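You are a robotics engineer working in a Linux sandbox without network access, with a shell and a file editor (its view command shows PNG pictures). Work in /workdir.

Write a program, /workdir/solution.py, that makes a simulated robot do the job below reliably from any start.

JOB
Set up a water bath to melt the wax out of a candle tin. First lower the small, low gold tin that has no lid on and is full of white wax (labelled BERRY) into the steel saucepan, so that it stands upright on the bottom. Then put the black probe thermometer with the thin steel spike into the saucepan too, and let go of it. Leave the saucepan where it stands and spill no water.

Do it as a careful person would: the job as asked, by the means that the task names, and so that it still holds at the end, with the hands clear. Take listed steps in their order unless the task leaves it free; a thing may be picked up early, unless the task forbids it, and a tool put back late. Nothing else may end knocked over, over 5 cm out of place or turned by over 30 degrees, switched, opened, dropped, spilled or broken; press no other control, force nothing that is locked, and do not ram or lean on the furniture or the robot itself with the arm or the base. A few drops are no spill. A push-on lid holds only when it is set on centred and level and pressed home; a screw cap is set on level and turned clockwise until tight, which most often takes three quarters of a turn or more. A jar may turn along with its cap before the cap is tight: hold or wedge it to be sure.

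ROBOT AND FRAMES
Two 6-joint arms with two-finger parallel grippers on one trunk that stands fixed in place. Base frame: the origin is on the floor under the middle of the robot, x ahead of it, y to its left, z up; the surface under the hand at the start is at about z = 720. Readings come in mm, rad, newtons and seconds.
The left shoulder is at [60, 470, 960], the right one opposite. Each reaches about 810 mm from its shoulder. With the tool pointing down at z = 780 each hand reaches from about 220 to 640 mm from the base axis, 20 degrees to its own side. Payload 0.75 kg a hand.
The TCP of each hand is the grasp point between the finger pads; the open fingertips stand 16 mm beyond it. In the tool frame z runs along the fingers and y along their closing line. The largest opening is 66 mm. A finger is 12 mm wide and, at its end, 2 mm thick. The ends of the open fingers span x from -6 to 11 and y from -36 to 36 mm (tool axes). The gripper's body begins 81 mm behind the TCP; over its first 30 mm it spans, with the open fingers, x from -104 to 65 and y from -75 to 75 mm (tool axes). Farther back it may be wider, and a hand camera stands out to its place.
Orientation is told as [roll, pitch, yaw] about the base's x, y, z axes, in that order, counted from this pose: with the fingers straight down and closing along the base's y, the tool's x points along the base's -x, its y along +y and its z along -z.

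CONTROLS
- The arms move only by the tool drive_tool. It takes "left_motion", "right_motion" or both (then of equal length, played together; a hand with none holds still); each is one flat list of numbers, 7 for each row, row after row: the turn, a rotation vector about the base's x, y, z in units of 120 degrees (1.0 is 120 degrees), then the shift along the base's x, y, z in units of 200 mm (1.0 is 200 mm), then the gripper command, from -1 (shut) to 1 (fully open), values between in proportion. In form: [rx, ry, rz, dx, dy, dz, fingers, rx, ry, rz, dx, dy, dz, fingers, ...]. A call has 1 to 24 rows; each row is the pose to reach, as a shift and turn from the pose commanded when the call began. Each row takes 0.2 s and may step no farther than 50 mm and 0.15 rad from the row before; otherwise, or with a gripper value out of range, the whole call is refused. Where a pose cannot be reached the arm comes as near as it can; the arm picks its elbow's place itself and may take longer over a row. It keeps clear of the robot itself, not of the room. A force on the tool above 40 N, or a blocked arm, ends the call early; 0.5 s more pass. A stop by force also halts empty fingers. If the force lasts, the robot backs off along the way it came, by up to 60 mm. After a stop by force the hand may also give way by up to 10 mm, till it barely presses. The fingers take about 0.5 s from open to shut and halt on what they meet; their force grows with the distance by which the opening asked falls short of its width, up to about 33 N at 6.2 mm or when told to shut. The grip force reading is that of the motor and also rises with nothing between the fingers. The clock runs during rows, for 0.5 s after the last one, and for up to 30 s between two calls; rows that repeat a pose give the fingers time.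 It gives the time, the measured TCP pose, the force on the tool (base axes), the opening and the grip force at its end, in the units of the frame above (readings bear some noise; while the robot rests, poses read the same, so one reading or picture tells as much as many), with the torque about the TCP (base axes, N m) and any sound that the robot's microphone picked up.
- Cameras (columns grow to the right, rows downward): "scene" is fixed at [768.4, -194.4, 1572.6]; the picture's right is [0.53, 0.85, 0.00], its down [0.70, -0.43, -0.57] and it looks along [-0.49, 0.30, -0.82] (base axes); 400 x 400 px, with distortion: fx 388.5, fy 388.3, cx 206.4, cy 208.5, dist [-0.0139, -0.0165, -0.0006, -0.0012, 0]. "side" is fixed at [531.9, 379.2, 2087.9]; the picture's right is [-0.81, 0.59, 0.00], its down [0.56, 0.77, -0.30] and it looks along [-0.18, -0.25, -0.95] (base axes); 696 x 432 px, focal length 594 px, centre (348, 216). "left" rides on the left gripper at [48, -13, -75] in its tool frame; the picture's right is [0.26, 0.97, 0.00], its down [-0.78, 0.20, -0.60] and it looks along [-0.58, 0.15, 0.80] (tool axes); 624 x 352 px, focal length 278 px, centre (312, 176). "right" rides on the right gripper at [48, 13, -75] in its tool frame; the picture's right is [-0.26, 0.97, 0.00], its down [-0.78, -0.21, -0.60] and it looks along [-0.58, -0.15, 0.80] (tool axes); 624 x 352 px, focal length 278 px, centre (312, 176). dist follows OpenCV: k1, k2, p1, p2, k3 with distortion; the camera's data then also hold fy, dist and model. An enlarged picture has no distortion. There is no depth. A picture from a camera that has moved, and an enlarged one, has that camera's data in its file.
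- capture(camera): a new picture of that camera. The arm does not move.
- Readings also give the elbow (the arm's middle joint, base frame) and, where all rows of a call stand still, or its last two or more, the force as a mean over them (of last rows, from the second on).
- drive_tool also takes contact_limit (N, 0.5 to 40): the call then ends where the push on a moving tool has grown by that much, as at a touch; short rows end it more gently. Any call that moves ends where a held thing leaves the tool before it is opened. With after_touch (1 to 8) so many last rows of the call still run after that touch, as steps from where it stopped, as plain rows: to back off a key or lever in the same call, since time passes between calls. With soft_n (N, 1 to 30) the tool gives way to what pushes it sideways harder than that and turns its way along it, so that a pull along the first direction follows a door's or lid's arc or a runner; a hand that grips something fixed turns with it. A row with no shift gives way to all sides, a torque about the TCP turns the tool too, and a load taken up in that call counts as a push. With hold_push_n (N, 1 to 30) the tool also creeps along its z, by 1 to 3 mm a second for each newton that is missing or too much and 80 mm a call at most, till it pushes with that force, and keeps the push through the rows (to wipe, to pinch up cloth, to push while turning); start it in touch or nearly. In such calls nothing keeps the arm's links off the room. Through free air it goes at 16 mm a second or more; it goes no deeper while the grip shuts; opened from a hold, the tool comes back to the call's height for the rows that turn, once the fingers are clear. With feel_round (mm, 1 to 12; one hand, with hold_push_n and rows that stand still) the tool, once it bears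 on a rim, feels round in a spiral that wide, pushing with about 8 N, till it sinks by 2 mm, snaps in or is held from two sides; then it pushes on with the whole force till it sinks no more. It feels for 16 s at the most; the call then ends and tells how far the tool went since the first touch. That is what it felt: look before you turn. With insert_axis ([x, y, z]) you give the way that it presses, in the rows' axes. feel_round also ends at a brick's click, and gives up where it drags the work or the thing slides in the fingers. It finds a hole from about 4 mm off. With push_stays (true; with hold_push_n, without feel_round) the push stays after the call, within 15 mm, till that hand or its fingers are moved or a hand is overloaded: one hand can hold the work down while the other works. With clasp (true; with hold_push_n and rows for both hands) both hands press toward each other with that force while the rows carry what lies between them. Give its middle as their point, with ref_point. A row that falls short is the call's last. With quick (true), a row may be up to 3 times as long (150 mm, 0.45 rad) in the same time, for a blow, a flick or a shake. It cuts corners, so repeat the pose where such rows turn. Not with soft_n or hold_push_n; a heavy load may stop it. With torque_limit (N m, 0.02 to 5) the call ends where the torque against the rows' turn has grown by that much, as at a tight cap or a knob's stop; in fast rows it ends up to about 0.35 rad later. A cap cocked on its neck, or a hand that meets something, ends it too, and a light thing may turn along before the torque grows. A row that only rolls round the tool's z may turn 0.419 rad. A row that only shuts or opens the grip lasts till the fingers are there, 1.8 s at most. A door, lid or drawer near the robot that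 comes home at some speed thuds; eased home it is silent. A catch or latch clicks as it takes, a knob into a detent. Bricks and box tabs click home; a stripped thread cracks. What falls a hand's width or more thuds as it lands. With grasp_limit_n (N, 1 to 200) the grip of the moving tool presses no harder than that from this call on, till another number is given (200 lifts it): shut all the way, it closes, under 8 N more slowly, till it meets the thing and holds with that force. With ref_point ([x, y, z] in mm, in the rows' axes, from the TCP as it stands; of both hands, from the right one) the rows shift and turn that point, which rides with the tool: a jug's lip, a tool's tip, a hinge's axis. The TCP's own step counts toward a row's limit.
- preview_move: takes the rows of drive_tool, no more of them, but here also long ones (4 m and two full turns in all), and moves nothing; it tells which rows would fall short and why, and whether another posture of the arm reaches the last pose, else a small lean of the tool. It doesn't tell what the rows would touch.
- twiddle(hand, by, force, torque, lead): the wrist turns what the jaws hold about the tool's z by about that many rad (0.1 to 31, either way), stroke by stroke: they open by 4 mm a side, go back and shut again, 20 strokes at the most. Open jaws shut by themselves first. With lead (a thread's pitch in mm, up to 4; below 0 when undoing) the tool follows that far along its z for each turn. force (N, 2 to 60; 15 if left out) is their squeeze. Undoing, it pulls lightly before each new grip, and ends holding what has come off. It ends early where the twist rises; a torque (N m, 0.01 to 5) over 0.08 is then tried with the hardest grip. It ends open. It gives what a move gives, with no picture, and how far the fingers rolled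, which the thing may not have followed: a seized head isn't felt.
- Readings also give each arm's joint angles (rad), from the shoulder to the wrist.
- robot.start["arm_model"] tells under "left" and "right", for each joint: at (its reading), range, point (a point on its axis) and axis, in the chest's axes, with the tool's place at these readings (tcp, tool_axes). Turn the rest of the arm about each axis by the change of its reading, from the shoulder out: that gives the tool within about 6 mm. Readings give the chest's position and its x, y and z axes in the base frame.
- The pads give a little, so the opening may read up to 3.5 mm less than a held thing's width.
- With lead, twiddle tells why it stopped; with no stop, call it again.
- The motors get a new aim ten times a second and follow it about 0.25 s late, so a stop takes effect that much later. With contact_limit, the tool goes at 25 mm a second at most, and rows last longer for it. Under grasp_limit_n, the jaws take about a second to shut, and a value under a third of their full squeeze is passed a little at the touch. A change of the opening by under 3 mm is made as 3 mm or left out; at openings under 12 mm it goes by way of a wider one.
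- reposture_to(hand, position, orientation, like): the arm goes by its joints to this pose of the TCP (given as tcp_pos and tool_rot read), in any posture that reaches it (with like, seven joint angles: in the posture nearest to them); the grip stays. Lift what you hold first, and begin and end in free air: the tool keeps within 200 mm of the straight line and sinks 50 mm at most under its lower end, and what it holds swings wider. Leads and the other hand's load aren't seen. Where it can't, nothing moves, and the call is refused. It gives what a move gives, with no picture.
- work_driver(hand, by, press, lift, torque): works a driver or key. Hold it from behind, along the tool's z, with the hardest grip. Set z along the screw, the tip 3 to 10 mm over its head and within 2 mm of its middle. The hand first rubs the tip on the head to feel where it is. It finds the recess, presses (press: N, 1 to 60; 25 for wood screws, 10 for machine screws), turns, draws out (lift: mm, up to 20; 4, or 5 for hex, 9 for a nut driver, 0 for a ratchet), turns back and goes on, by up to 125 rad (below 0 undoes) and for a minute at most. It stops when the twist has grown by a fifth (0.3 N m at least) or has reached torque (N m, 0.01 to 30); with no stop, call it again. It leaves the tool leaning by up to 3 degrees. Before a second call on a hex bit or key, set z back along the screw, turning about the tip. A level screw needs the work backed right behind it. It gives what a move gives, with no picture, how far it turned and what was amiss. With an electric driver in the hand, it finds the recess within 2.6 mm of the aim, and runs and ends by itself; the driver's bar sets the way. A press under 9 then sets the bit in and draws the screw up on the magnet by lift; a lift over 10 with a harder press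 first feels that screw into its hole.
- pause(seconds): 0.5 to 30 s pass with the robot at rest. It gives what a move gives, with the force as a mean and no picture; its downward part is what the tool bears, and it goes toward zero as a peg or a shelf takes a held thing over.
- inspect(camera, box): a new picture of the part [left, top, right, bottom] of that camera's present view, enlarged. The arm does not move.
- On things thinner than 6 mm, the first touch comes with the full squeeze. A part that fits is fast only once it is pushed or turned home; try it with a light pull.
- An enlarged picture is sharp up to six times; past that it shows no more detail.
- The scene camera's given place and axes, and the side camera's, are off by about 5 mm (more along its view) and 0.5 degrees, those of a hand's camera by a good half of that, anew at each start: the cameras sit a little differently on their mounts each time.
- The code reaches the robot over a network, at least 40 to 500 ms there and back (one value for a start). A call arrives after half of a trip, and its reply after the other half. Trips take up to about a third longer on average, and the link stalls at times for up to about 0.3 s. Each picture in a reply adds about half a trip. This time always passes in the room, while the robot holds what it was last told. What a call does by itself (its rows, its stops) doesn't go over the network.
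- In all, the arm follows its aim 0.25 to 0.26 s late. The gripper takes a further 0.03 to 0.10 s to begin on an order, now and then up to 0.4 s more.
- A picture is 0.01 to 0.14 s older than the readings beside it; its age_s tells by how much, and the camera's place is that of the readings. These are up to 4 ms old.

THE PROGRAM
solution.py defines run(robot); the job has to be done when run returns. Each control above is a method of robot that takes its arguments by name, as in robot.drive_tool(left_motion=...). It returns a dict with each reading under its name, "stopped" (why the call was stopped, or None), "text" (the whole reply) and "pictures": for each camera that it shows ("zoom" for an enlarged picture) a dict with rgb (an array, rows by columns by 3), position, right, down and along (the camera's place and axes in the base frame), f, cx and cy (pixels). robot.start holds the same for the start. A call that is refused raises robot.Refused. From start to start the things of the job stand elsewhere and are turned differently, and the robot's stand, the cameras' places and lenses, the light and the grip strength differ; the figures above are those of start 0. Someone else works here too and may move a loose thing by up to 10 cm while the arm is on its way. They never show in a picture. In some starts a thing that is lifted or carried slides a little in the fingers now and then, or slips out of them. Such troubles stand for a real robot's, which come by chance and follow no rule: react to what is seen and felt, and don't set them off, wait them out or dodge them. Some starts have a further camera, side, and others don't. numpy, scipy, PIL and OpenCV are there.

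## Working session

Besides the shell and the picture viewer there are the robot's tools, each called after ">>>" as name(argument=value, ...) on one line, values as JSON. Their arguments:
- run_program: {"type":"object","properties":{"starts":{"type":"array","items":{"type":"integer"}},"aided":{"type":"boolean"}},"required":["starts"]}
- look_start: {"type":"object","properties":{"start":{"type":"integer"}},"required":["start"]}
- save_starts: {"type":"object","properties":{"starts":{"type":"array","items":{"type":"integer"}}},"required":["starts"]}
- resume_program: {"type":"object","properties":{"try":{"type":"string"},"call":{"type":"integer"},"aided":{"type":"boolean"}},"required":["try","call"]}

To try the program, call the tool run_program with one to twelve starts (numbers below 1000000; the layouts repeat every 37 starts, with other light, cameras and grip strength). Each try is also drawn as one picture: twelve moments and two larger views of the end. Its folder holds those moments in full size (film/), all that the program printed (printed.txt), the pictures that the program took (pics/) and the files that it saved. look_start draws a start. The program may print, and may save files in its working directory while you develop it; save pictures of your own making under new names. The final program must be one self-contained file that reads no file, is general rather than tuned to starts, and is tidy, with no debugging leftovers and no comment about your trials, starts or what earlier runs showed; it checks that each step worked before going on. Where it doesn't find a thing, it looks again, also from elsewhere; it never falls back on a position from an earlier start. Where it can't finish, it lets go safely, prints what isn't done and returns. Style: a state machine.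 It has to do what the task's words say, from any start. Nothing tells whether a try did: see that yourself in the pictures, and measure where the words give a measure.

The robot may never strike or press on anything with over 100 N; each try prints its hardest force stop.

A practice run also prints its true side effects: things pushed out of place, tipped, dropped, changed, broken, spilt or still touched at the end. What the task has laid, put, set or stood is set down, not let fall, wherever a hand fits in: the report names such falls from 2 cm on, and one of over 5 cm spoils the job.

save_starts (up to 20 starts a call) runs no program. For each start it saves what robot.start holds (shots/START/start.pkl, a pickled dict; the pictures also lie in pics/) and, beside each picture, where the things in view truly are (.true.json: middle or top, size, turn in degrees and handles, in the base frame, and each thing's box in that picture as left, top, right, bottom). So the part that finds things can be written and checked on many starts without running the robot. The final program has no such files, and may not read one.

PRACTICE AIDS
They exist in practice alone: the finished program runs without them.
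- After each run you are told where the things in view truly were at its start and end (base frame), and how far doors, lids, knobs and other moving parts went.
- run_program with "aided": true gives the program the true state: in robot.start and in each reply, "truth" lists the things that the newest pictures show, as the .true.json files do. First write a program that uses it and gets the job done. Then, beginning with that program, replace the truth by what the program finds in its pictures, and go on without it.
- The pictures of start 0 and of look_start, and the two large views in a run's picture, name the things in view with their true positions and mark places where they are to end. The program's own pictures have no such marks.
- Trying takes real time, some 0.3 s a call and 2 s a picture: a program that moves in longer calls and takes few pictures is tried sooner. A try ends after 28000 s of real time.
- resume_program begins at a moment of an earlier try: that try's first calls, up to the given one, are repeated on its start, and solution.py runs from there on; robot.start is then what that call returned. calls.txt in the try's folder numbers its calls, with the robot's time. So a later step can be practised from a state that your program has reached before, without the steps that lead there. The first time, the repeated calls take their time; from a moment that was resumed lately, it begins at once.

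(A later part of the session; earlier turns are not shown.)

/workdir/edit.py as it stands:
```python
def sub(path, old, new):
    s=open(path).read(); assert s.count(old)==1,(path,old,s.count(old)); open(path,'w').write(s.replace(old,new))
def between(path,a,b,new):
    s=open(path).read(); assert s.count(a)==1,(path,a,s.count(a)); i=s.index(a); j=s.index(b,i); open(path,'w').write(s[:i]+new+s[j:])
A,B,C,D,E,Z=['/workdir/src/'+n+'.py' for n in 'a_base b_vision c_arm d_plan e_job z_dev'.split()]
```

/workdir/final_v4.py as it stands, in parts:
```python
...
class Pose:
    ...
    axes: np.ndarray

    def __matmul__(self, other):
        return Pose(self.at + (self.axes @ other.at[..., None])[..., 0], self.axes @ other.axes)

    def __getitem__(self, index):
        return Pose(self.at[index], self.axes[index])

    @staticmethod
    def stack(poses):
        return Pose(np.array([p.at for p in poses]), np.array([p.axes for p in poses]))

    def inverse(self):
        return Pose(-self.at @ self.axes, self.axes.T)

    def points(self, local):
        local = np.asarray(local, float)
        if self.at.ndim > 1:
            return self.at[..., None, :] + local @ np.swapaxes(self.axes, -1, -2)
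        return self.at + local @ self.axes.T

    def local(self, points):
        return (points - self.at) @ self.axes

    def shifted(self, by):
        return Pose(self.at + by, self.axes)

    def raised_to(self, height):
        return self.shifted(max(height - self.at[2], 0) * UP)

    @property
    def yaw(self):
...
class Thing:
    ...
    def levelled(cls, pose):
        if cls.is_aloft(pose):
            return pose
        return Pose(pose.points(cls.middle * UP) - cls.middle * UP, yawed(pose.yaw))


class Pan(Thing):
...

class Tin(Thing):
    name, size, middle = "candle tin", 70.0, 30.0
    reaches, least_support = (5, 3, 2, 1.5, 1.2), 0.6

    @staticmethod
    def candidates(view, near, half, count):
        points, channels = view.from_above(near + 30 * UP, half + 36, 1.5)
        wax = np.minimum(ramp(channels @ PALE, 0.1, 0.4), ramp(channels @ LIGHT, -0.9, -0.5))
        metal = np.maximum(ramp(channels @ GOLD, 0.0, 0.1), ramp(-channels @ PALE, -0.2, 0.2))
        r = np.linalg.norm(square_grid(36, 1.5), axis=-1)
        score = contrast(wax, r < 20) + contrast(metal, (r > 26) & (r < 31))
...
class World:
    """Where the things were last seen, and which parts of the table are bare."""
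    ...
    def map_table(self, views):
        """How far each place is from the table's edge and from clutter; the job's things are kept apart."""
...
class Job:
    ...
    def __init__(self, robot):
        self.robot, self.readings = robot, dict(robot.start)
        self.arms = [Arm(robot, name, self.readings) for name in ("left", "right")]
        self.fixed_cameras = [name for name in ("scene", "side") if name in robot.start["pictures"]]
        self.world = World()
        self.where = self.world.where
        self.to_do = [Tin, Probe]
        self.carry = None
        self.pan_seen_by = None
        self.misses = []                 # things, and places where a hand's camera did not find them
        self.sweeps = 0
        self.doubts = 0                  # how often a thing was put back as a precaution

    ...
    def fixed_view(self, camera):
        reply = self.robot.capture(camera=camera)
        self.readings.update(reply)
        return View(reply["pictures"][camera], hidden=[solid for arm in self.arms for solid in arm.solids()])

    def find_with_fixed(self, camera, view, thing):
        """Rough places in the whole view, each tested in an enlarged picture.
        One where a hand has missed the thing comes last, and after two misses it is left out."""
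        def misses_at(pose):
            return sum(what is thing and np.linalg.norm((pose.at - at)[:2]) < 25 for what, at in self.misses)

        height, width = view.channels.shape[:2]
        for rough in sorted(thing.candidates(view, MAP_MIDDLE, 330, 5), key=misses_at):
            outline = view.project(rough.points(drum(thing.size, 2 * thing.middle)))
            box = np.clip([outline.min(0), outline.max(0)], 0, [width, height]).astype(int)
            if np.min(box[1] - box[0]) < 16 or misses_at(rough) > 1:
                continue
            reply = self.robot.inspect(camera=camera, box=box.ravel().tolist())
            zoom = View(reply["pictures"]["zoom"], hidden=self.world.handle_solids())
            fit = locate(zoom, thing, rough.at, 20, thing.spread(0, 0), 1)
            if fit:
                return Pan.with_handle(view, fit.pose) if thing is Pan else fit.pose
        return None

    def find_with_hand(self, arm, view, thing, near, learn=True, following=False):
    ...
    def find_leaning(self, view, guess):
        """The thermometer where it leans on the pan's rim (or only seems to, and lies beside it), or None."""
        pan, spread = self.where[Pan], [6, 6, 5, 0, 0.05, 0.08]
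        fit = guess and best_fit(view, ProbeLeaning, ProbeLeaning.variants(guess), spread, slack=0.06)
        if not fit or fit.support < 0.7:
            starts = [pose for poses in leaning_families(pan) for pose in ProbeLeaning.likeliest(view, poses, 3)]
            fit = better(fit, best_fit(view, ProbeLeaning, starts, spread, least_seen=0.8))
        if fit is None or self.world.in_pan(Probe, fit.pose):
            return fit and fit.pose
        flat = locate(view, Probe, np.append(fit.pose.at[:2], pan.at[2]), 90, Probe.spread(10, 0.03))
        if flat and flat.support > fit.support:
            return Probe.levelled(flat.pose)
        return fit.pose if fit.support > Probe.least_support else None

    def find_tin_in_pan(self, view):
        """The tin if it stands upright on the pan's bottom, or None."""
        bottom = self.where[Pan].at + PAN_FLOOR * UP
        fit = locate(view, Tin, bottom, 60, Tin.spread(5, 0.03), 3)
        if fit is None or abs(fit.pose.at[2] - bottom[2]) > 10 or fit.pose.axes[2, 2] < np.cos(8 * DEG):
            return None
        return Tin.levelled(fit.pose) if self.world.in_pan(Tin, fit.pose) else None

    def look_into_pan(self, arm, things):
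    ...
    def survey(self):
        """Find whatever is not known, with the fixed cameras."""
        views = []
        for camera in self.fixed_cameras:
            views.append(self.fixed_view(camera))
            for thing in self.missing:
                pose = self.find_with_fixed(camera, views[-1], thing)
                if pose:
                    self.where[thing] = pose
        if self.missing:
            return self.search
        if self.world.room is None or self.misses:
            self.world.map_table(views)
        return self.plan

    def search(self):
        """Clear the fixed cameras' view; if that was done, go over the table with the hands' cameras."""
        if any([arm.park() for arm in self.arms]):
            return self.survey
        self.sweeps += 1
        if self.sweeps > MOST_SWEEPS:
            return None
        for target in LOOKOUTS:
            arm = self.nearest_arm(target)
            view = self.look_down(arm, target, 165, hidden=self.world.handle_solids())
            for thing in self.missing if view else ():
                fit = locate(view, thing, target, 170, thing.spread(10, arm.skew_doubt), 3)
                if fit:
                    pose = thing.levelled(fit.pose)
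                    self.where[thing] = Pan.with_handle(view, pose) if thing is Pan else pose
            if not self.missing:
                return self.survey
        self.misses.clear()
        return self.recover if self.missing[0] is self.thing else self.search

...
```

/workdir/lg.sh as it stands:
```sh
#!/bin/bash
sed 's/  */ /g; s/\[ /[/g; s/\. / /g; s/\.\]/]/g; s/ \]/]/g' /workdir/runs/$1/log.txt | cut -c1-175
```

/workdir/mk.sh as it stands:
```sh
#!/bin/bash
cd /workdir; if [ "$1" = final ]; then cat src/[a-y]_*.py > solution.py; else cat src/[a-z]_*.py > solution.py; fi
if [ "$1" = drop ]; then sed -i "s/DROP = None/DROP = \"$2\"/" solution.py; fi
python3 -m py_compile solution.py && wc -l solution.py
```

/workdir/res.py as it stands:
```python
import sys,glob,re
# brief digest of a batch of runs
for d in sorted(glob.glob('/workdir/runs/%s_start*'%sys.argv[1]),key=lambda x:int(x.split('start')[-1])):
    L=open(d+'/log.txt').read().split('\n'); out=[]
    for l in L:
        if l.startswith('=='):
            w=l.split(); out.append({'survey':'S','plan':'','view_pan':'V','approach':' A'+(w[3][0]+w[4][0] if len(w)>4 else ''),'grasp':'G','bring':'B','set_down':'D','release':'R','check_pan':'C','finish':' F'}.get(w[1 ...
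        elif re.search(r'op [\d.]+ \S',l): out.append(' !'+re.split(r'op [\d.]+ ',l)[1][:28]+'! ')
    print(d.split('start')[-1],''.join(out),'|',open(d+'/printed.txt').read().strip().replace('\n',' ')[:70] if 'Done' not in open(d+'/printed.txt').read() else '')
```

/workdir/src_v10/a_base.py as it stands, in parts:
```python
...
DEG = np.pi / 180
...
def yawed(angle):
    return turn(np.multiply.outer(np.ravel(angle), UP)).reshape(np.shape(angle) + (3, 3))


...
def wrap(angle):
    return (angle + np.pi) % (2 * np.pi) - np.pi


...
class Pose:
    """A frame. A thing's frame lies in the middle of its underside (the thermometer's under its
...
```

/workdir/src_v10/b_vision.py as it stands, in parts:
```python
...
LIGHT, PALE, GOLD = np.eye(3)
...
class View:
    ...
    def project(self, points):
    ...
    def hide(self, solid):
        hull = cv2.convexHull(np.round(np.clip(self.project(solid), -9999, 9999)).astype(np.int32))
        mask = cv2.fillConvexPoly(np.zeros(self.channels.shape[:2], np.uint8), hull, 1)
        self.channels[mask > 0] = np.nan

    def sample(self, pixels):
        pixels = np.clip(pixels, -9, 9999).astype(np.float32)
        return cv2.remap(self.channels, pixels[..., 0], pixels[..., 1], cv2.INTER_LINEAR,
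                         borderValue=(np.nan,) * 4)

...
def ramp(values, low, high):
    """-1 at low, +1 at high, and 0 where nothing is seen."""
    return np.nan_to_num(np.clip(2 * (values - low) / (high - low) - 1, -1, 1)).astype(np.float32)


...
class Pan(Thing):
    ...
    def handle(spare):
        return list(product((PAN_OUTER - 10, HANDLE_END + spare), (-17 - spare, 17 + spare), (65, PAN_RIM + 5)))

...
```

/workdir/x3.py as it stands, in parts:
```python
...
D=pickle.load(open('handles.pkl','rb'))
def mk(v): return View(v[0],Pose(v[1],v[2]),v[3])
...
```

View /workdir/v/hh.png

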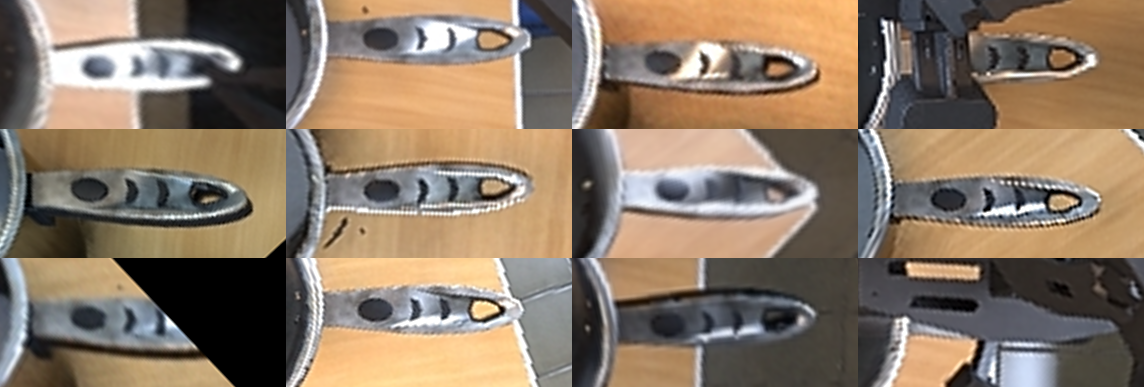

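```bash
cd /workdir && cat > x4.py <<'E'
from x3 import *
VS={(s,c):mk(d[c]) for s,d in D.items() for c in ('scene','side') if d[c]}
HV={s:(mk(d['hand'][0]),d['hand'][1][0]) for s,d in D.items() if d['hand']}
def samp(view,at,ys,rs):
    strip=np.array([[[r,y,75.0+0.06*(r-100)] for r in rs] for y in ys],float)
    points=at+np.einsum("aij,yrj->ayri",yawed(angles),strip)
    return view.sample(view.project(points.reshape(180,-1,3))).reshape(points.shape)
def make(o=23,i=7,lo=0.0,hi=0.4,r1=204,floor=-1,mode=0):
    def f(view,at):
        ch=samp(view,at,(-o,-i,0,i,o),range(102,r1,3))
        inside=ch[:,1:4]
        if mode==0: diff=np.abs(inside[:,:,None]-ch[:,None,[0,4]]).sum(-1).mean(1).min(1)
        if mode==1: diff=np.abs(inside[:,[0,2]]-ch[:,[0,4]]).sum(-1).min(1)
        if mode==2: diff=np.abs(inside[:,:,None]-ch[:,None,[0,4]]).sum(-1).min(2).mean(1)
        if mode==3: diff=np.abs(inside[:,:,None]-ch[:,None,[0,4]]).sum(-1).min((1,2))
        steel=ramp(inside@PALE,0.1,0.35).mean(1)
        return np.minimum(steel,np.maximum(ramp(diff,lo,hi),floor)).mean(1)
    return f
def ev(name,f,show=False):
    rows=[]
    for (s,c),v in list(VS.items())+[((s,'hand'),h[0]) for s,h in HV.items()]:
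        d=D[s]; sc=f(v,HV[s][1] if c=='hand' else d['at']); off=np.abs(wrap(angles-d['yaw']))/DEG
        rows.append((c,s,sc[off<8].max(),sc[off>14].max(),off[sc.argmax()]))
    txt=name
    for c in ('scene','side','hand'):
        m=np.array([r[1:] for r in rows if r[0]==c]); wrong=m[m[:,3]>10]
        txt+=' | %s true p10 %.2f p50 %.2f false max %.2f p95 %.2f wrongmax %.2f'%(c,*np.percentile(m[:,1],[10,50]),m[:,2].max(),np.percentile(m[:,2],95),np.maximum(wrong[:,1],wrong[:,2]).max(initial=-1))
    print(txt); return rows
if __name__=='__main__':
    for mode in range(4):
        for lo,hi in ((0,0.4),(0.1,0.6)): ev('m%d %.1f'%(mode,hi),make(mode=mode,lo=lo,hi=hi))
E
python3 x4.py 2>&1 | grep -v Warn
```

```text
m0 0.4 | scene true p10 0.81 p50 0.97 false max 0.88 p95 0.73 wrongmax 0.85 | side true p10 0.00 p50 0.90 false max 1.00 p95 0.88 wrongmax 1.00 | hand true p10 0.00 p50 0.07 false max 0.89 p95 0.67 wrongmax 0.89
m0 0.6 | scene true p10 0.61 p50 0.87 false max 0.62 p95 0.41 wrongmax 0.59 | side true p10 0.00 p50 0.80 false max 0.94 p95 0.70 wrongmax 0.94 | hand true p10 0.00 p50 0.06 false max 0.66 p95 0.36 wrongmax 0.66
m1 0.4 | scene true p10 0.74 p50 0.94 false max 0.58 p95 0.12 wrongmax 0.58 | side true p10 0.00 p50 0.87 false max 0.85 p95 0.67 wrongmax 0.85 | hand true p10 0.00 p50 0.06 false max 0.76 p95 0.33 wrongmax 0.76
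m1 0.6 | scene true p10 0.48 p50 0.79 false max 0.21 p95 0.00 wrongmax 0.21 | side true p10 0.00 p50 0.69 false max 0.81 p95 0.45 wrongmax 0.81 | hand true p10 0.00 p50 0.05 false max 0.45 p95 0.11 wrongmax 0.45
m2 0.4 | scene true p10 0.80 p50 0.97 false max 0.78 p95 0.48 wrongmax 0.78 | side true p10 0.00 p50 0.90 false max 0.99 p95 0.83 wrongmax 0.99 | hand true p10 0.00 p50 0.07 false max 0.86 p95 0.52 wrongmax 0.86
m2 0.6 | scene true p10 0.56 p50 0.85 false max 0.36 p95 0.09 wrongmax 0.35 | side true p10 0.00 p50 0.79 false max 0.88 p95 0.62 wrongmax 0.88 | hand true p10 0.00 p50 0.06 false max 0.59 p95 0.25 wrongmax 0.59
m3 0.4 | scene true p10 0.65 p50 0.91 false max 0.46 p95 0.08 wrongmax 0.46 | side true p10 0.00 p50 0.81 false max 0.85 p95 0.51 wrongmax 0.85 | hand true p10 0.00 p50 0.06 false max 0.55 p95 0.21 wrongmax 0.55
m3 0.6 | scene true p10 0.30 p50 0.63 false max 0.05 p95 0.00 wrongmax 0.05 | side true p10 0.00 p50 0.57 false max 0.81 p95 0.27 wrongmax 0.81 | hand true p10 0.00 p50 0.04 false max 0.17 p95 0.06 wrongmax 0.15
```

```bash
cd /workdir && cat > x5.py <<'E'
from x4 import *
f=make(mode=1,lo=0.1,hi=0.6); rows=ev('m1',f); ims=[]
for c,n in (('scene',3),('side',6),('hand',3)):
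    R=sorted([r for r in rows if r[0]==c],key=lambda r:-r[3]); print(c,'false',' '.join('%d:%.2f/%.2f'%(r[1],r[3],r[2]) for r in R[:12]))
    if c=='scene': print('  low true',' '.join('%d:%.2f'%(r[1],r[2]) for r in sorted(R,key=lambda r:r[2])[:18]))
    for r in R[:n]:
        d=D[r[1]]; v,at=HV[r[1]] if c=='hand' else (VS[r[1],c],d['at']); pic=d['hand'][0][0] if c=='hand' else d[c][0]
        sc=f(v,at); sc[np.abs(wrap(angles-d['yaw']))/DEG<14]=-9
        g=np.array([[[x,y,75+0.06*(x-100)] for x in np.arange(60,280,.8)] for y in np.arange(-60,60,.8)])
        u=v.project(Pose(at,yawed(angles[sc.argmax()])).points(g.reshape(-1,3))).reshape(*g.shape[:2],2).astype(np.float32)
        im=pic['rgb'][:,:,::-1].copy(); im[np.isnan(v.channels[...,0]),0]=200; ims.append(cv2.remap(im,u[...,0],u[...,1],cv2.INTER_CUBIC))
cv2.imwrite('v/hh.png',np.vstack([np.hstack(ims[i:i+4]) for i in range(0,len(ims),4)]))
E
python3 x5.py 2>&1 | grep -v Warn
```

```text
m1 | scene true p10 0.48 p50 0.79 false max 0.21 p95 0.00 wrongmax 0.21 | side true p10 0.00 p50 0.69 false max 0.81 p95 0.45 wrongmax 0.81 | hand true p10 0.00 p50 0.05 false max 0.45 p95 0.11 wrongmax 0.45
scene false 83:0.21/0.12 82:0.01/0.92 8:0.00/0.73 45:0.00/0.66 53:0.00/0.60 58:0.00/0.70 77:0.00/0.00 79:0.00/0.77 80:0.00/0.72 94:0.00/0.61 95:0.00/0.58 46:0.00/0.00
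  low true 61:-0.33 77:0.00 46:0.00 143:0.00 11:0.01 83:0.12 62:0.21 89:0.24 98:0.29 74:0.34 56:0.39 128:0.44 169:0.44 99:0.46 13:0.47 12:0.48 63:0.48 153:0.49
side false 111:0.81/0.00 73:0.78/0.88 110:0.65/0.99 114:0.54/0.00 112:0.51/0.41 62:0.50/0.94 126:0.50/0.92 38:0.45/0.00 147:0.36/1.00 89:0.33/1.00 25:0.27/0.23 49:0.25/1.00
hand false 1:0.45/0.00 115:0.25/0.93 152:0.24/0.91 45:0.22/0.92 0:0.21/0.00 3:0.21/0.42 147:0.15/0.29 8:0.11/0.93 74:0.11/0.00 148:0.09/0.00 37:0.08/0.02 77:0.07/0.06
```

View /workdir/v/hh.png

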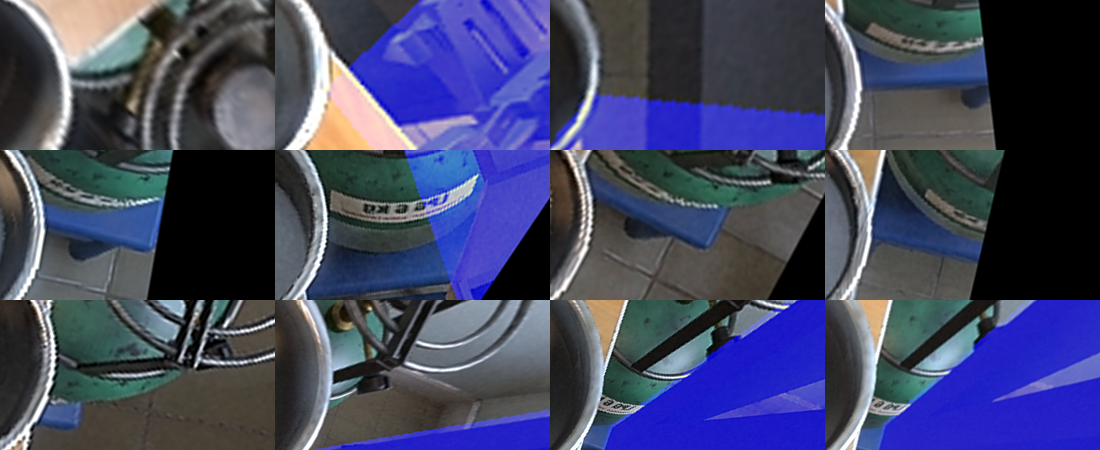

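```bash
cd /workdir && cat > x6.py <<'E'
from x4 import *
S=[]
for (s,c),v in VS.items():
    d=D[s]; k=int(round(d['yaw']/DEG/2))%180; ch=samp(v,d['at'],(-7,0,7),range(102,204,3))[k].reshape(-1,3)
    if np.isfinite(ch).mean()>0.9: S.append(np.nanmedian(ch,0))
np.set_printoptions(precision=2); print(np.percentile(S,[1,5,50,95,99],axis=0))
def make2(lo=0.1,hi=0.6,ph=(1.0,1.3),g=(0.08,0.16),r1=204,o=23,i=7,rw=0,pl=(0.1,0.35)):
    def f(view,at):
        ch=samp(view,at,(-o,-i,0,i,o),range(102,r1,3)); inside=ch[:,1:4]
        diff=np.abs(inside[:,[0,2]]-ch[:,[0,4]]).sum(-1).min(1)
        steel=np.min([ramp(inside@PALE,*pl),-ramp(inside@PALE,*ph),-ramp(np.abs(inside@GOLD),*g)],0).mean(1)
        e=np.minimum(steel,ramp(diff,lo,hi)).mean(1)
        return e+rw*np.nan_to_num(np.minimum(np.abs(np.diff(inside@LIGHT,axis=2)),0.3)).mean((1,2))
    return f
if __name__=='__main__':
    ev('a',make2()); ev('b',make2(ph=(0.9,1.15),g=(0.06,0.12))); ev('c',make2(ph=(1.1,1.4),g=(0.06,0.12))); ev('d',make2(lo=0.05,hi=0.5)); ev('e',make2(r1=228)); ev('f',make2(o=25,i=6))
    f=make2(); rows=ev('m1',f); ims=[]
    R=sorted([r for r in rows if r[0]=='scene'],key=lambda r:r[2]); print(' '.join('%d:%.2f'%(r[1],r[2]) for r in R[:16]))
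    for r in R[:12]:
        d=D[r[1]]; v,at=VS[r[1],'scene'],d['at']; pic=d['scene'][0]
        g=np.array([[[x,y,75+0.06*(x-100)] for x in np.arange(60,280,.8)] for y in np.arange(-50,50,.8)])
        u=v.project(Pose(at,yawed(d['yaw'])).points(g.reshape(-1,3))).reshape(*g.shape[:2],2).astype(np.float32)
        im=pic['rgb'][:,:,::-1].copy(); im[np.isnan(v.channels[...,0]),0]=200; ims.append(cv2.remap(im,u[...,0],u[...,1],cv2.INTER_CUBIC))
    cv2.imwrite('v/hh.png',np.vstack([np.hstack(ims[i:i+4]) for i in range(0,len(ims),4)]))
E
python3 x6.py 2>&1 | grep -v Warn | sed 's/true //g; s/false //g'
```

```text
[[-0.57  0.19 -0.06]
 [-0.49  0.39 -0.06]
 [-0.12  0.6  -0.05]
 [ 0.2   0.74 -0.03]
 [ 0.43  0.78 -0.01]]
a | scene p10 0.48 p50 0.78 max 0.05 p95 0.00 wrongmax 0.00 | side p10 0.00 p50 0.69 max 0.34 p95 0.10 wrongmax 0.17 | hand p10 0.00 p50 0.05 max 0.41 p95 0.08 wrongmax 0.41
b | scene p10 0.44 p50 0.74 max 0.01 p95 0.00 wrongmax 0.00 | side p10 0.00 p50 0.65 max 0.27 p95 0.08 wrongmax 0.14 | hand p10 0.00 p50 0.05 max 0.37 p95 0.07 wrongmax 0.37
c | scene p10 0.44 p50 0.74 max 0.01 p95 0.00 wrongmax 0.00 | side p10 0.00 p50 0.65 max 0.27 p95 0.08 wrongmax 0.17 | hand p10 0.00 p50 0.05 max 0.37 p95 0.08 wrongmax 0.37
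d | scene p10 0.64 p50 0.89 max 0.23 p95 0.00 wrongmax 0.00 | side p10 0.00 p50 0.79 max 0.41 p95 0.12 wrongmax 0.30 | hand p10 0.00 p50 0.06 max 0.59 p95 0.11 wrongmax 0.59
e | scene p10 0.41 p50 0.70 max 0.01 p95 0.00 wrongmax 0.00 | side p10 0.00 p50 0.57 max 0.27 p95 0.04 wrongmax 0.20 | hand p10 0.00 p50 0.05 max 0.22 p95 0.05 wrongmax 0.22
f | scene p10 0.51 p50 0.81 max 0.10 p95 0.00 wrongmax 0.00 | side p10 0.00 p50 0.74 max 0.46 p95 0.13 wrongmax 0.30 | hand p10 0.00 p50 0.04 max 0.23 p95 0.11 wrongmax 0.19
m1 | scene p10 0.48 p50 0.78 max 0.05 p95 0.00 wrongmax 0.00 | side p10 0.00 p50 0.69 max 0.34 p95 0.10 wrongmax 0.17 | hand p10 0.00 p50 0.05 max 0.41 p95 0.08 wrongmax 0.41
61:-0.33 77:0.00 46:0.00 143:0.00 11:0.01 83:0.12 62:0.21 89:0.24 98:0.29 74:0.34 56:0.38 128:0.44 169:0.44 99:0.46 13:0.47 12:0.48
```

View /workdir/v/hh.png

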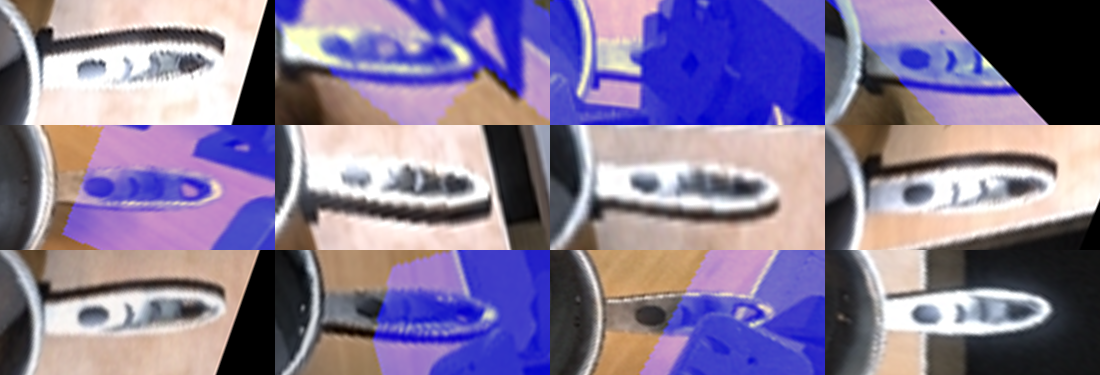

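```bash
cd /workdir && cat > x7.py <<'E'
from x4 import *
import warnings; warnings.simplefilter('ignore')
def make3(lo=0.1,hi=0.6,r1=204,o=24,ins=(7,),rw=0):
    def f(view,at):
        rs=range(102,r1,3); out=samp(view,at,(-o,o),rs); inside=samp(view,at,(-7,0,7),rs)
        diff=np.max([np.abs(samp(view,at,(-i,i),rs)-out).sum(-1) for i in ins],0).min(1)
        steel=np.min([ramp(inside@PALE,.1,.35),-ramp(inside@PALE,.9,1.15),-ramp(np.abs(inside@GOLD),.08,.16)],0).mean(1)
        e=np.minimum(steel,ramp(diff,lo,hi)).mean(1)
        return e+rw*np.nan_to_num(np.minimum(np.abs(np.diff(inside@LIGHT,axis=2)),0.3)).mean((1,2))
    return f
def ev2(name,f):
    sc={k:f(v,D[k[0]]['at']) for k,v in VS.items()}; txt=name
    for c in ('scene','side','both'):
        m=[]
        for s,d in D.items():
            if c!='scene' and not d['side']: continue
            e=sc[s,c] if c!='both' else sc[s,'scene']+sc[s,'side']; off=np.abs(wrap(angles-d['yaw']))/DEG
            m.append((e[off<8].max()-e[off>14].max(),s,e.max(),off[e.argmax()]))
        m.sort(); m=np.array(m); w=m[m[:,3]>10]
        txt+=' | %s wrong %d max %.2f weak %d'%(c,len(w),w[:,2].max(initial=-1),(m[:,2]<0.3).sum())
        if c!='side': txt+=' '+' '.join('%d:%.2f'%(r[1],r[0]) for r in m[:7 if c=='scene' else 4])
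    print(txt)
if __name__=='__main__':
  for k in (dict(),dict(lo=.05,hi=.5),dict(rw=1.5),dict(ins=(0,7)),dict(ins=(0,7,12)),dict(ins=(0,7,12),lo=.15,hi=.7),dict(ins=(0,7),r1=228),dict(ins=(0,7),r1=228,rw=1.5),dict(ins=(0,7),r1=228,lo=.05,hi=.5)): ev2(str(k).replace(' ','').replace("'",''),make3(**k))
E
python3 x7.py
```

```text
{} | scene wrong 4 max 0.07 weak 8 83:-0.01 46:0.00 77:0.00 143:0.00 11:0.11 62:0.22 61:0.38 | side wrong 32 max 0.18 weak 49 | both wrong 1 max 0.00 weak 6 46:0.00 11:0.11 148:0.22 153:0.47
{lo:0.05,hi:0.5} | scene wrong 3 max 0.00 weak 6 46:0.00 77:0.00 143:0.00 83:0.09 11:0.14 62:0.19 61:0.51 | side wrong 32 max 0.30 weak 48 | both wrong 1 max 0.00 weak 2 46:0.00 11:0.14 148:0.64 74:0.75
{rw:1.5} | scene wrong 3 max 0.22 weak 7 46:-0.10 83:-0.06 77:-0.01 143:0.01 11:0.11 62:0.15 61:0.35 | side wrong 30 max 0.24 weak 44 | both wrong 1 max 0.00 weak 5 46:-0.00 11:0.11 148:0.24 153:0.70
{ins:(0,7)} | scene wrong 4 max 0.61 weak 4 77:-0.23 46:-0.16 62:-0.07 143:0.00 11:0.14 112:0.38 153:0.51 | side wrong 32 max 0.54 weak 46 | both wrong 1 max 0.00 weak 2 46:0.00 11:0.14 62:0.48 74:0.67
{ins:(0,7,12)} | scene wrong 3 max 0.23 weak 4 77:-0.23 46:-0.16 62:-0.08 143:0.00 11:0.14 112:0.41 153:0.55 | side wrong 32 max 0.54 weak 46 | both wrong 1 max 0.00 weak 2 46:0.00 11:0.14 74:0.67 77:0.71
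{ins:(0,7,12),lo:0.15,hi:0.7} | scene wrong 4 max 0.41 weak 4 62:-0.18 77:-0.09 46:-0.04 143:0.00 11:0.11 112:0.43 153:0.49 | side wrong 32 max 0.48 weak 47 | both wrong 1 max 0.00 weak 2 46:0.00 11:0.11 62:0.53 74:0.71
{ins:(0,7),r1:228} | scene wrong 3 max 0.30 weak 4 46:-0.30 77:-0.27 143:0.00 11:0.12 62:0.19 112:0.35 95:0.52 | side wrong 29 max 0.61 weak 46 | both wrong 1 max 0.00 weak 3 46:0.00 11:0.12 62:0.49 74:0.53
{ins:(0,7),r1:228,rw:1.5} | scene wrong 3 max 0.45 weak 2 46:-0.45 77:-0.37 143:-0.02 11:0.11 62:0.12 74:0.42 112:0.43 | side wrong 28 max 0.76 weak 40 | both wrong 1 max 0.10 weak 2 46:-0.10 11:0.11 74:0.42 62:0.58
{ins:(0,7),r1:228,lo:0.05,hi:0.5} | scene wrong 3 max 0.40 weak 2 77:-0.40 46:-0.39 143:-0.05 11:0.13 62:0.25 74:0.38 112:0.39 | side wrong 31 max 0.66 weak 44 | both wrong 1 max 0.04 weak 2 46:-0.04 11:0.13 74:0.39 77:0.41
```

```bash
cd /workdir && python3 - <<'E'
from edit import *
between(B,'''    @staticmethod
    def with_handle(view, pose):''','''

class Tin(Thing):''','''    @staticmethod
    def with_handle(views, pose, least):
        """The pose turned to the handle: a steel strip off the rim that stands out from what lies on both sides.
        Each view gives each direction from -1 to 1, and 0 where it is hidden. None if no sum reaches least."""
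        angles, score = np.arange(180) * 2 * DEG, 0
        strip = np.array([[[r, y, 75.0 + 0.06 * (r - 100)] for r in range(102, 204, 3)]
                          for y in (-24, -7, 0, 7, 24)], float)
        points = pose.at + np.einsum("aij,yrj->ayri", yawed(angles), strip)
        for view in views:
            channels = view.sample(view.project(points.reshape(180, -1, 3))).reshape(points.shape)
            pale, tint = channels[:, 1:4] @ PALE, np.abs(channels[:, 1:4] @ GOLD)
            steel = np.min([ramp(pale, 0.1, 0.35), ramp(pale, 1.15, 0.9), ramp(tint, 0.16, 0.08)], 0).mean(1)
            step = np.abs(channels[:, [1, 3]] - channels[:, [0, 4]]).sum(-1).min(1)
            score += np.minimum(steel, ramp(step, 0.05, 0.5)).mean(1)
        return Pose(pose.at, yawed(angles[score.argmax()])) if score.max() >= least else None
''')
sub(E,'''        self.world = World()
''','''        self.overviews = {}              # the fixed cameras' latest views
        self.world = World()
''')
sub(E,'''    def find_with_fixed(self, camera, view, thing):''','''    def find_with_fixed(self, camera, thing):''')
sub(E,'''        height, width = view.channels.shape[:2]
''','''        view = self.overviews[camera]
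        height, width = view.channels.shape[:2]
''')
sub(E,'''                return Pan.with_handle(view, fit.pose) if thing is Pan else fit.pose
        return None
''','''                return fit.pose
        return None

    def note_find(self, thing, pose, *views):
        """The pan counts as found once its handle is plain to see, or the hands' cameras have looked for it too."""
        if thing is Pan:
            pose = Pan.with_handle([*views, *self.overviews.values()], pose, -np.inf if self.sweeps else 0.35)
        if pose:
            self.where[thing] = pose
''')
between(E,'''        views = []
        for camera in self.fixed_cameras:''','''        if self.missing:
            return self.search
        if self.world.room''','''        self.overviews = {camera: self.fixed_view(camera) for camera in self.fixed_cameras}
        for camera in self.fixed_cameras:
            for thing in self.missing:
                pose = self.find_with_fixed(camera, thing)
                if pose:
                    self.note_find(thing, pose)
''')
sub(E,'self.world.map_table(views)','self.world.map_table(self.overviews.values())')
sub(E,'''                    pose = thing.levelled(fit.pose)
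                    self.where[thing] = Pan.with_handle(view, pose) if thing is Pan else pose
''','''                    self.note_find(thing, thing.levelled(fit.pose), view)
''')
E
./mk.sh; cp final_v4.py /tmp/keep.py; cat > x8.py <<'E'
from x4 import *
res=[]
for s,d in D.items():
    for cams in (('scene','side'),('scene',)):
        p=Pan.with_handle([VS[s,c] for c in cams if d[c]],Pose(d['at'],np.eye(3)),0.35)
        res.append((len(cams),s,np.nan if p is None else abs(wrap(p.yaw-d['yaw']))/DEG))
res=np.array(res)
for n in (2,1): m=res[res[:,0]==n]; print(n,'unsure',m[np.isnan(m[:,2]),1],'worst err',np.sort(m[np.isfinite(m[:,2]),2])[-4:])
E
python3 x8.py; ./lg.sh 038_start169 | grep -n -B4 -A3 'the force on' | cut -c1-150; grep -n 'the force on' runs/038_start169/log.txt | cut -c1-20
```

```text
1645 solution.py
2 unsure [ 11.  83.  46. 148. 169.] worst err [4. 4. 4. 7.]
1 unsure [ 11.  77.  83.  46.  61. 143.] worst err [3. 3. 4. 4.]
172- fit o072 candl ok sup 0.86 seen 0.37 [400.8 -42.5 718.4] d [-0 0.4 -1] n [0 0] yaw 150
173-== grasp t135 left candle tin cost 14.9 src [400.8 -42.5 718.4] hold [4 -0.8 25.5] [4 5 -0.2] place [302.9 137.7 728.6] -45 skew [0.4 -0.3 0]
174- l t137 cmd [0 0 0] [0 0 0] got [0 -1.1 0.2] [-0 -0.1 -0.1] at [397.9 -42.5 745.1] F [-20 29 4] op 57.6 
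175- l t138 cmd [0 0 16] [0 0 0] got [-1.6 2.6 -0.2] [0.8 0.5 0] at [396.3 -39.9 744.9] F [1 -2 -3] op 57.6 
176: l t139 cmd [1.6 -2.6 16.2] [-0.8 -0.5 -0] got [-1.1 1.5 6] [0.6 0.3 -0.2] at [395.2 -38.4 750.9] F [-16 25 2] op 57.6 stopped in row 2 (left hand
177- l t141 cmd [-70 -10 0] [0.1 -0 -0] got [-65.4 -7.6 -5.8] [0.4 -0.1 -0] at [329.8 -46 745.1] F [15 -25 -3] op 57.1 
178- l t142 cmd [-4.6 -2.4 5.8] [-0.4 0.1 0] got [-5.7 -0.2 0.2] [-0.2 0.2 -0.1] at [324.1 -46.2 745.3] F [16 -25 -6] op 57.1 
179- l t143 cmd [1.1 -2.2 5.6] [-0.2 -0.1 0.2] got [-2.8 0.7 1] [0.5 0.4 0] at [321.3 -45.5 746.3] F [-3 8 -7] op 57.1 
176:    l t139 cmd [
```

```bash
cd /workdir && python3 - <<'E'
from edit import *
sub(B,'''            score += np.minimum(steel, ramp(step, 0.05, 0.5)).mean(1)
''','''            signs = np.minimum(steel, ramp(step, 0.05, 0.5)).mean(1)
            score += np.max([np.roll(signs, k) - 0.03 * abs(k) for k in range(-4, 5)], 0)    # cameras differ a little
''')
E
./mk.sh; python3 x8.py; cat >> x8.py <<'E'
# hardest false peak: the true handle blanked in every view
w=[]
for s,d in D.items():
    vs=[mk(d[c]) for c in ('scene','side') if d[c]]
    for v in vs: v.hide(Pose(d['at'],yawed(d['yaw'])).points(Pan.handle(25.)))
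    if Pan.with_handle(vs,Pose(d['at'],np.eye(3)),0.35): w.append(s)
print('false finds with the handle blanked',w)
E
python3 x8.py | tail -1
```

```text
1646 solution.py
2 unsure [11. 83. 46.] worst err [6. 6. 7. 7.]
1 unsure [ 11.  77.  83.  46.  61. 143.] worst err [3. 3. 4. 4.]
false finds with the handle blanked []
```

>>> run_program(starts=[169,46,83,11,143])

```text
start 169: the program ran to its end; ended at 198 s after 170 calls; force stops 0; side effects: none; picture: runs/040_start169/film.png
truly, at the start (base frame, mm): candle tin middle [401.0, -42.0, 738.0], turned 165.0 degrees; saucepan top [314.0, 120.0, 726.0], turned 92.0 degrees; probe thermometer middle [357.0, -145.0, 728.0], turned -156.0 degrees; saucepan middle [312.0, 192.0, 763.0], turned 92.0 degrees; crumpled tissue middle [505.0, 24.0, 729.0], its own corners [[478.0, 60.0, 726.0], [484.0, -3.0, 720.0], [532.0, -6.0, 720.0], [526.0, 49.0, 721.0]], 61% lying open; lighter middle [594.0, 68.0, 726.0], turned -60.0 degrees; black pen middle [652.0, 210.0, 725.0], turned 111.0 degrees; lighter button middle [617.0, 40.0, 726.0], slid to -0.0 (shut 0.0, open 4.0); tin lid middle [300.0, -300.0, 726.0], turned -90.0 degrees; tin lid middle [721.0, 175.0, 769.0], turned -96.0 degrees; wooden stick middle [686.0, 28.0, 765.0], turned -148.0 degrees; bottle cap middle [722.0, 104.0, 772.0], turned -105.0 degrees; plastic bowl middle [678.0, 25.0, 742.0], turned -90.0 degrees; candle tin middle [721.0, 175.0, 747.0], turned -96.0 degrees; oil bottle middle [722.0, 104.0, 749.0], turned -105.0 degrees; bottle cap middle [751.0, 222.0, 772.0], turned -82.0 degrees
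truly, at the end (base frame, mm): candle tin middle [319.0, 101.0, 744.0], turned 160.0 degrees; saucepan top [314.0, 120.0, 726.0], turned 92.0 degrees; probe thermometer middle [304.0, 128.0, 773.0], turned 18.0 degrees; saucepan middle [312.0, 192.0, 763.0], turned 92.0 degrees; tin lid middle [300.0, -300.0, 726.0], turned -90.0 degrees; spoon middle [490.0, -485.0, 729.0], turned 6.0 degrees; fresh tissue middle [479.0, -600.0, 721.0], its own corners [[430.0, -545.0, 721.0], [420.0, -644.0, 720.0], [523.0, -655.0, 720.0], [532.0, -556.0, 720.0]], 100% lying open; notebook cover middle [538.0, -340.0, 726.0], turned to -0.0 degrees (shut 0.0, open 178.0); notebook middle [538.0, -340.0, 723.0], turned -76.0 degrees; thermometer hold button middle [276.0, 118.0, 800.0], slid to -0.0 (shut 0.0, open 1.0); thermometer power button middle [245.0, 108.0, 818.0], slid to -0.0 (shut 0.0, open 1.0)
truly, parts that move: lighter button slides from 0 (shut) to 4 (open) mm: -0 at the start, -0 to -0 on the way, -0 at the end; thermometer hold button slides from 0 (shut) to 1 (open) mm: -0 at the start, -0 to -0 on the way, -0 at the end; thermometer power button slides from 0 (shut) to 1 (open) mm: -0 at the start, -0 to -0 on the way, -0 at the end; gas knob turns from 0 (shut) to -120 (open) degrees: -0 at the start, -0 to -0 on the way, -0 at the end; scale power button slides from 0 (shut) to 1 (open) mm: -0 at the start, -0 to -0 on the way, -0 at the end; scale tare button slides from 0 (shut) to 1 (open) mm: -0 at the start, -0 to -0 on the way, -0 at the end; scale light button slides from 0 (shut) to 1 (open) mm: -0 at the start, -0 to -0 on the way, -0 at the end; notebook cover turns from 0 (shut) to 178 (open) degrees: -0 at the start, -0 to -0 on the way, -0 at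 the end
Done: the tin stands in the saucepan and the thermometer leans in it.
t198 surveys 2 approaches 5 grasps 4 put_back search

start 46: the program ran to its end; ended at 206 s after 192 calls; force stops 0; side effects: none; picture: runs/040_start46/film.png
truly, at the start (base frame, mm): candle tin middle [539.0, -113.0, 738.0], turned 93.0 degrees; saucepan top [451.0, 203.0, 726.0], turned -167.0 degrees; probe thermometer middle [366.0, -144.0, 728.0], turned -163.0 degrees; saucepan middle [381.0, 187.0, 763.0], turned -167.0 degrees; thermometer hold button middle [403.0, -133.0, 738.0], slid to -0.0 (shut 0.0, open 1.0); tin lid middle [400.0, -300.0, 726.0], turned -90.0 degrees; crumpled tissue middle [605.0, 24.0, 729.0], its own corners [[578.0, 60.0, 726.0], [584.0, -3.0, 720.0], [632.0, -6.0, 720.0], [626.0, 49.0, 721.0]], 61% lying open; scale power button middle [707.0, -133.0, 744.0], slid to -0.0 (shut 0.0, open 1.0); scale tare button middle [709.0, -150.0, 744.0], slid to -0.0 (shut 0.0, open 1.0); scale light button middle [712.0, -167.0, 744.0], slid to -0.0 (shut 0.0, open 1.0)
truly, at the end (base frame, mm): candle tin middle [439.0, 228.0, 744.0], turned 76.0 degrees; saucepan top [451.0, 203.0, 726.0], turned -167.0 degrees; probe thermometer middle [452.0, 192.0, 773.0], turned 39.0 degrees; saucepan middle [381.0, 187.0, 763.0], turned -167.0 degrees; tin lid middle [400.0, -300.0, 726.0], turned -90.0 degrees; thermometer power button middle [403.0, 153.0, 818.0], slid to -0.0 (shut 0.0, open 1.0); thermometer hold button middle [429.0, 174.0, 800.0], slid to -0.0 (shut 0.0, open 1.0)
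truly, parts that move: thermometer hold button slides from 0 (shut) to 1 (open) mm: -0 at the start, -0 to -0 on the way, -0 at the end; scale power button slides from 0 (shut) to 1 (open) mm: -0 at the start, -0 to -0 on the way, -0 at the end; scale tare button slides from 0 (shut) to 1 (open) mm: -0 at the start, -0 to -0 on the way, -0 at the end; scale light button slides from 0 (shut) to 1 (open) mm: -0 at the start, -0 to -0 on the way, -0 at the end; thermometer power button slides from 0 (shut) to 1 (open) mm: -0 at the start, -0 to -0 on the way, -0 at the end; notebook cover turns from 0 (shut) to 178 (open) degrees: -0 at the start, -0 to -0 on the way, -0 at the end; lighter button slides from 0 (shut) to 4 (open) mm: -0 at the start, -0 to -0 on the way, -0 at the end; gas knob turns from 0 (shut) to -120 (open) degrees: -0 at the start, -0 to -0 on the way, -0 at the end
The candle tin is not in the fingers; looking for it again.
Done: the tin stands in the saucepan and the thermometer leans in it.
t206 surveys 3 approaches 5 grasps 5 search lost search

start 83: the program ran to its end; ended at 184 s after 162 calls; force stops 0; side effects: none; picture: runs/040_start83/film.png
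truly, at the start (base frame, mm): candle tin middle [539.0, -113.0, 738.0], turned 93.0 degrees; saucepan top [451.0, 203.0, 726.0], turned -167.0 degrees; probe thermometer middle [366.0, -144.0, 728.0], turned -163.0 degrees; saucepan middle [381.0, 187.0, 763.0], turned -167.0 degrees; fresh tissue middle [579.0, -600.0, 721.0], its own corners [[530.0, -545.0, 721.0], [520.0, -644.0, 720.0], [623.0, -655.0, 720.0], [632.0, -556.0, 720.0]], 100% lying open; spoon middle [590.0, -485.0, 729.0], turned 6.0 degrees; tongs middle [665.0, -875.0, 735.0], turned 4.0 degrees
truly, at the end (base frame, mm): candle tin middle [439.0, 228.0, 744.0], turned 78.0 degrees; saucepan top [451.0, 203.0, 726.0], turned -167.0 degrees; probe thermometer middle [453.0, 189.0, 773.0], turned 39.0 degrees; saucepan middle [381.0, 187.0, 763.0], turned -167.0 degrees; tin lid middle [400.0, -300.0, 726.0], turned -90.0 degrees; thermometer power button middle [405.0, 151.0, 818.0], slid to -0.0 (shut 0.0, open 1.0); thermometer hold button middle [430.0, 171.0, 800.0], slid to -0.0 (shut 0.0, open 1.0)
truly, parts that move: thermometer power button slides from 0 (shut) to 1 (open) mm: -0 at the start, -0 to -0 on the way, -0 at the end; thermometer hold button slides from 0 (shut) to 1 (open) mm: -0 at the start, -0 to -0 on the way, -0 at the end; scale power button slides from 0 (shut) to 1 (open) mm: -0 at the start, -0 to -0 on the way, -0 at the end; scale tare button slides from 0 (shut) to 1 (open) mm: -0 at the start, -0 to -0 on the way, -0 at the end; scale light button slides from 0 (shut) to 1 (open) mm: -0 at the start, -0 to -0 on the way, -0 at the end; notebook cover turns from 0 (shut) to 178 (open) degrees: -0 at the start, -0 to -0 on the way, -0 at the end; lighter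 button slides from 0 (shut) to 4 (open) mm: -0 at the start, -0 to -0 on the way, -0 at the end; gas knob turns from 0 (shut) to -120 (open) degrees: -0 at the start, -0 to -0 on the way, -0 at the end
Done: the tin stands in the saucepan and the thermometer leans in it.
t184 surveys 1 approaches 4 grasps 4

start 11: the program ran to its end; ended at 335 s after 287 calls; force stops 0; side effects: none; picture: runs/040_start11/film.png
truly, at the start (base frame, mm): candle tin middle [430.0, -115.0, 738.0], turned -91.0 degrees; saucepan top [362.0, 213.0, 726.0], turned -112.0 degrees; probe thermometer middle [423.0, -270.0, 728.0], turned -97.0 degrees; saucepan middle [335.0, 146.0, 763.0], turned -112.0 degrees; tin lid middle [350.0, -300.0, 726.0], turned -90.0 degrees; crumpled tissue middle [555.0, 24.0, 729.0], its own corners [[528.0, 60.0, 726.0], [534.0, -3.0, 720.0], [582.0, -6.0, 720.0], [576.0, 49.0, 721.0]], 61% lying open; lighter middle [644.0, 68.0, 726.0], turned -60.0 degrees; black pen middle [702.0, 210.0, 725.0], turned 111.0 degrees; scale power button middle [657.0, -133.0, 744.0], slid to -0.0 (shut 0.0, open 1.0); scale tare button middle [659.0, -150.0, 744.0], slid to -0.0 (shut 0.0, open 1.0); lighter button middle [667.0, 40.0, 726.0], slid to -0.0 (shut 0.0, open 4.0); scale light button middle [662.0, -167.0, 744.0], slid to -0.0 (shut 0.0, open 1.0)
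truly, at the end (base frame, mm): candle tin middle [375.0, 235.0, 744.0], turned 85.0 degrees; saucepan top [362.0, 213.0, 726.0], turned -112.0 degrees; probe thermometer middle [350.0, 209.0, 773.0], turned -36.0 degrees; saucepan middle [335.0, 146.0, 763.0], turned -112.0 degrees; tin lid middle [350.0, -300.0, 726.0], turned -90.0 degrees; spoon middle [540.0, -485.0, 729.0], turned 6.0 degrees; fresh tissue middle [529.0, -600.0, 721.0], its own corners [[480.0, -545.0, 721.0], [470.0, -644.0, 720.0], [573.0, -655.0, 720.0], [582.0, -556.0, 720.0]], 100% lying open
truly, parts that move: scale power button slides from 0 (shut) to 1 (open) mm: -0 at the start, -0 to -0 on the way, -0 at the end; scale tare button slides from 0 (shut) to 1 (open) mm: -0 at the start, -0 to -0 on the way, -0 at the end; lighter button slides from 0 (shut) to 4 (open) mm: -0 at the start, -0 to -0 on the way, -0 at the end; scale light button slides from 0 (shut) to 1 (open) mm: -0 at the start, -0 to -0 on the way, -0 at the end; thermometer power button slides from 0 (shut) to 1 (open) mm: -0 at the start, -0 to -0 on the way, -0 at the end; thermometer hold button slides from 0 (shut) to 1 (open) mm: -0 at the start, -0 to -0 on the way, -0 at the end; notebook cover turns from 0 (shut) to 178 (open) degrees: -0 at the start, -0 to -0 on the way, -0 at the end; gas knob turns from 0 (shut) to -120 (open) degrees: -0 at the start, -0 to -0 on the way, -0 at the end
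The candle tin is not in the fingers; looking for it again.
The thermometer is not in the fingers; looking for it again.
Done: the tin stands in the saucepan and the thermometer leans in it.
t335 surveys 4 approaches 8 grasps 8 search put_back lost search lost search

start 143: the program ran to its end; ended at 174 s after 136 calls; force stops 0; side effects: none; picture: runs/040_start143/film.png
truly, at the start (base frame, mm): candle tin middle [348.0, -43.0, 738.0], turned -62.0 degrees; saucepan top [439.0, 167.0, 726.0], turned 107.0 degrees; probe thermometer middle [246.0, -186.0, 728.0], turned -119.0 degrees; saucepan middle [418.0, 236.0, 763.0], turned 107.0 degrees; tin lid middle [400.0, -250.0, 726.0], turned -90.0 degrees; crumpled tissue middle [605.0, 74.0, 729.0], its own corners [[578.0, 110.0, 726.0], [584.0, 47.0, 720.0], [632.0, 44.0, 720.0], [626.0, 99.0, 721.0]], 61% lying open
truly, at the end (base frame, mm): candle tin middle [448.0, 146.0, 744.0], turned -58.0 degrees; saucepan top [439.0, 167.0, 726.0], turned 107.0 degrees; probe thermometer middle [426.0, 176.0, 773.0], turned 26.0 degrees; saucepan middle [418.0, 236.0, 763.0], turned 107.0 degrees; thermometer power button middle [371.0, 148.0, 819.0], slid to -0.0 (shut 0.0, open 1.0); tin lid middle [400.0, -250.0, 726.0], turned -90.0 degrees; thermometer hold button middle [400.0, 162.0, 800.0], slid to -0.0 (shut 0.0, open 1.0); fresh tissue middle [579.0, -550.0, 721.0], its own corners [[530.0, -495.0, 721.0], [520.0, -594.0, 720.0], [623.0, -605.0, 720.0], [632.0, -506.0, 720.0]], 100% lying open
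truly, parts that move: thermometer power button slides from 0 (shut) to 1 (open) mm: -0 at the start, -0 to -0 on the way, -0 at the end; thermometer hold button slides from 0 (shut) to 1 (open) mm: -0 at the start, -0 to -0 on the way, -0 at the end; scale power button slides from 0 (shut) to 1 (open) mm: -0 at the start, -0 to -0 on the way, -0 at the end; scale tare button slides from 0 (shut) to 1 (open) mm: -0 at the start, -0 to -0 on the way, -0 at the end; scale light button slides from 0 (shut) to 1 (open) mm: -0 at the start, -0 to -0 on the way, -0 at the end; notebook cover turns from 0 (shut) to 178 (open) degrees: -0 at the start, -0 to -0 on the way, -0 at the end
Done: the tin stands in the saucepan and the thermometer leans in it.
t174 surveys 2 approaches 3 grasps 3 search
```

```bash
cd /workdir && cp final_v4.py solution.py; python3 res.py 039; for s in 169 46 83 11 143; do echo -n "$s handle "; grep 'sauce ok' runs/039_start$s/log.txt | grep -v 'yaw -\?0$' | head -1 | sed 's/.*yaw//'; done
```

```text
169 handle 46 handle 83 handle 11 handle 143 handle grep: runs/039_start169/log.txt: No such file or directory
grep: runs/039_start46/log.txt: No such file or directory
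grep: runs/039_start83/log.txt: No such file or directory
grep: runs/039_start11/log.txt: No such file or directory
grep: runs/039_start143/log.txt: No such file or directory
```

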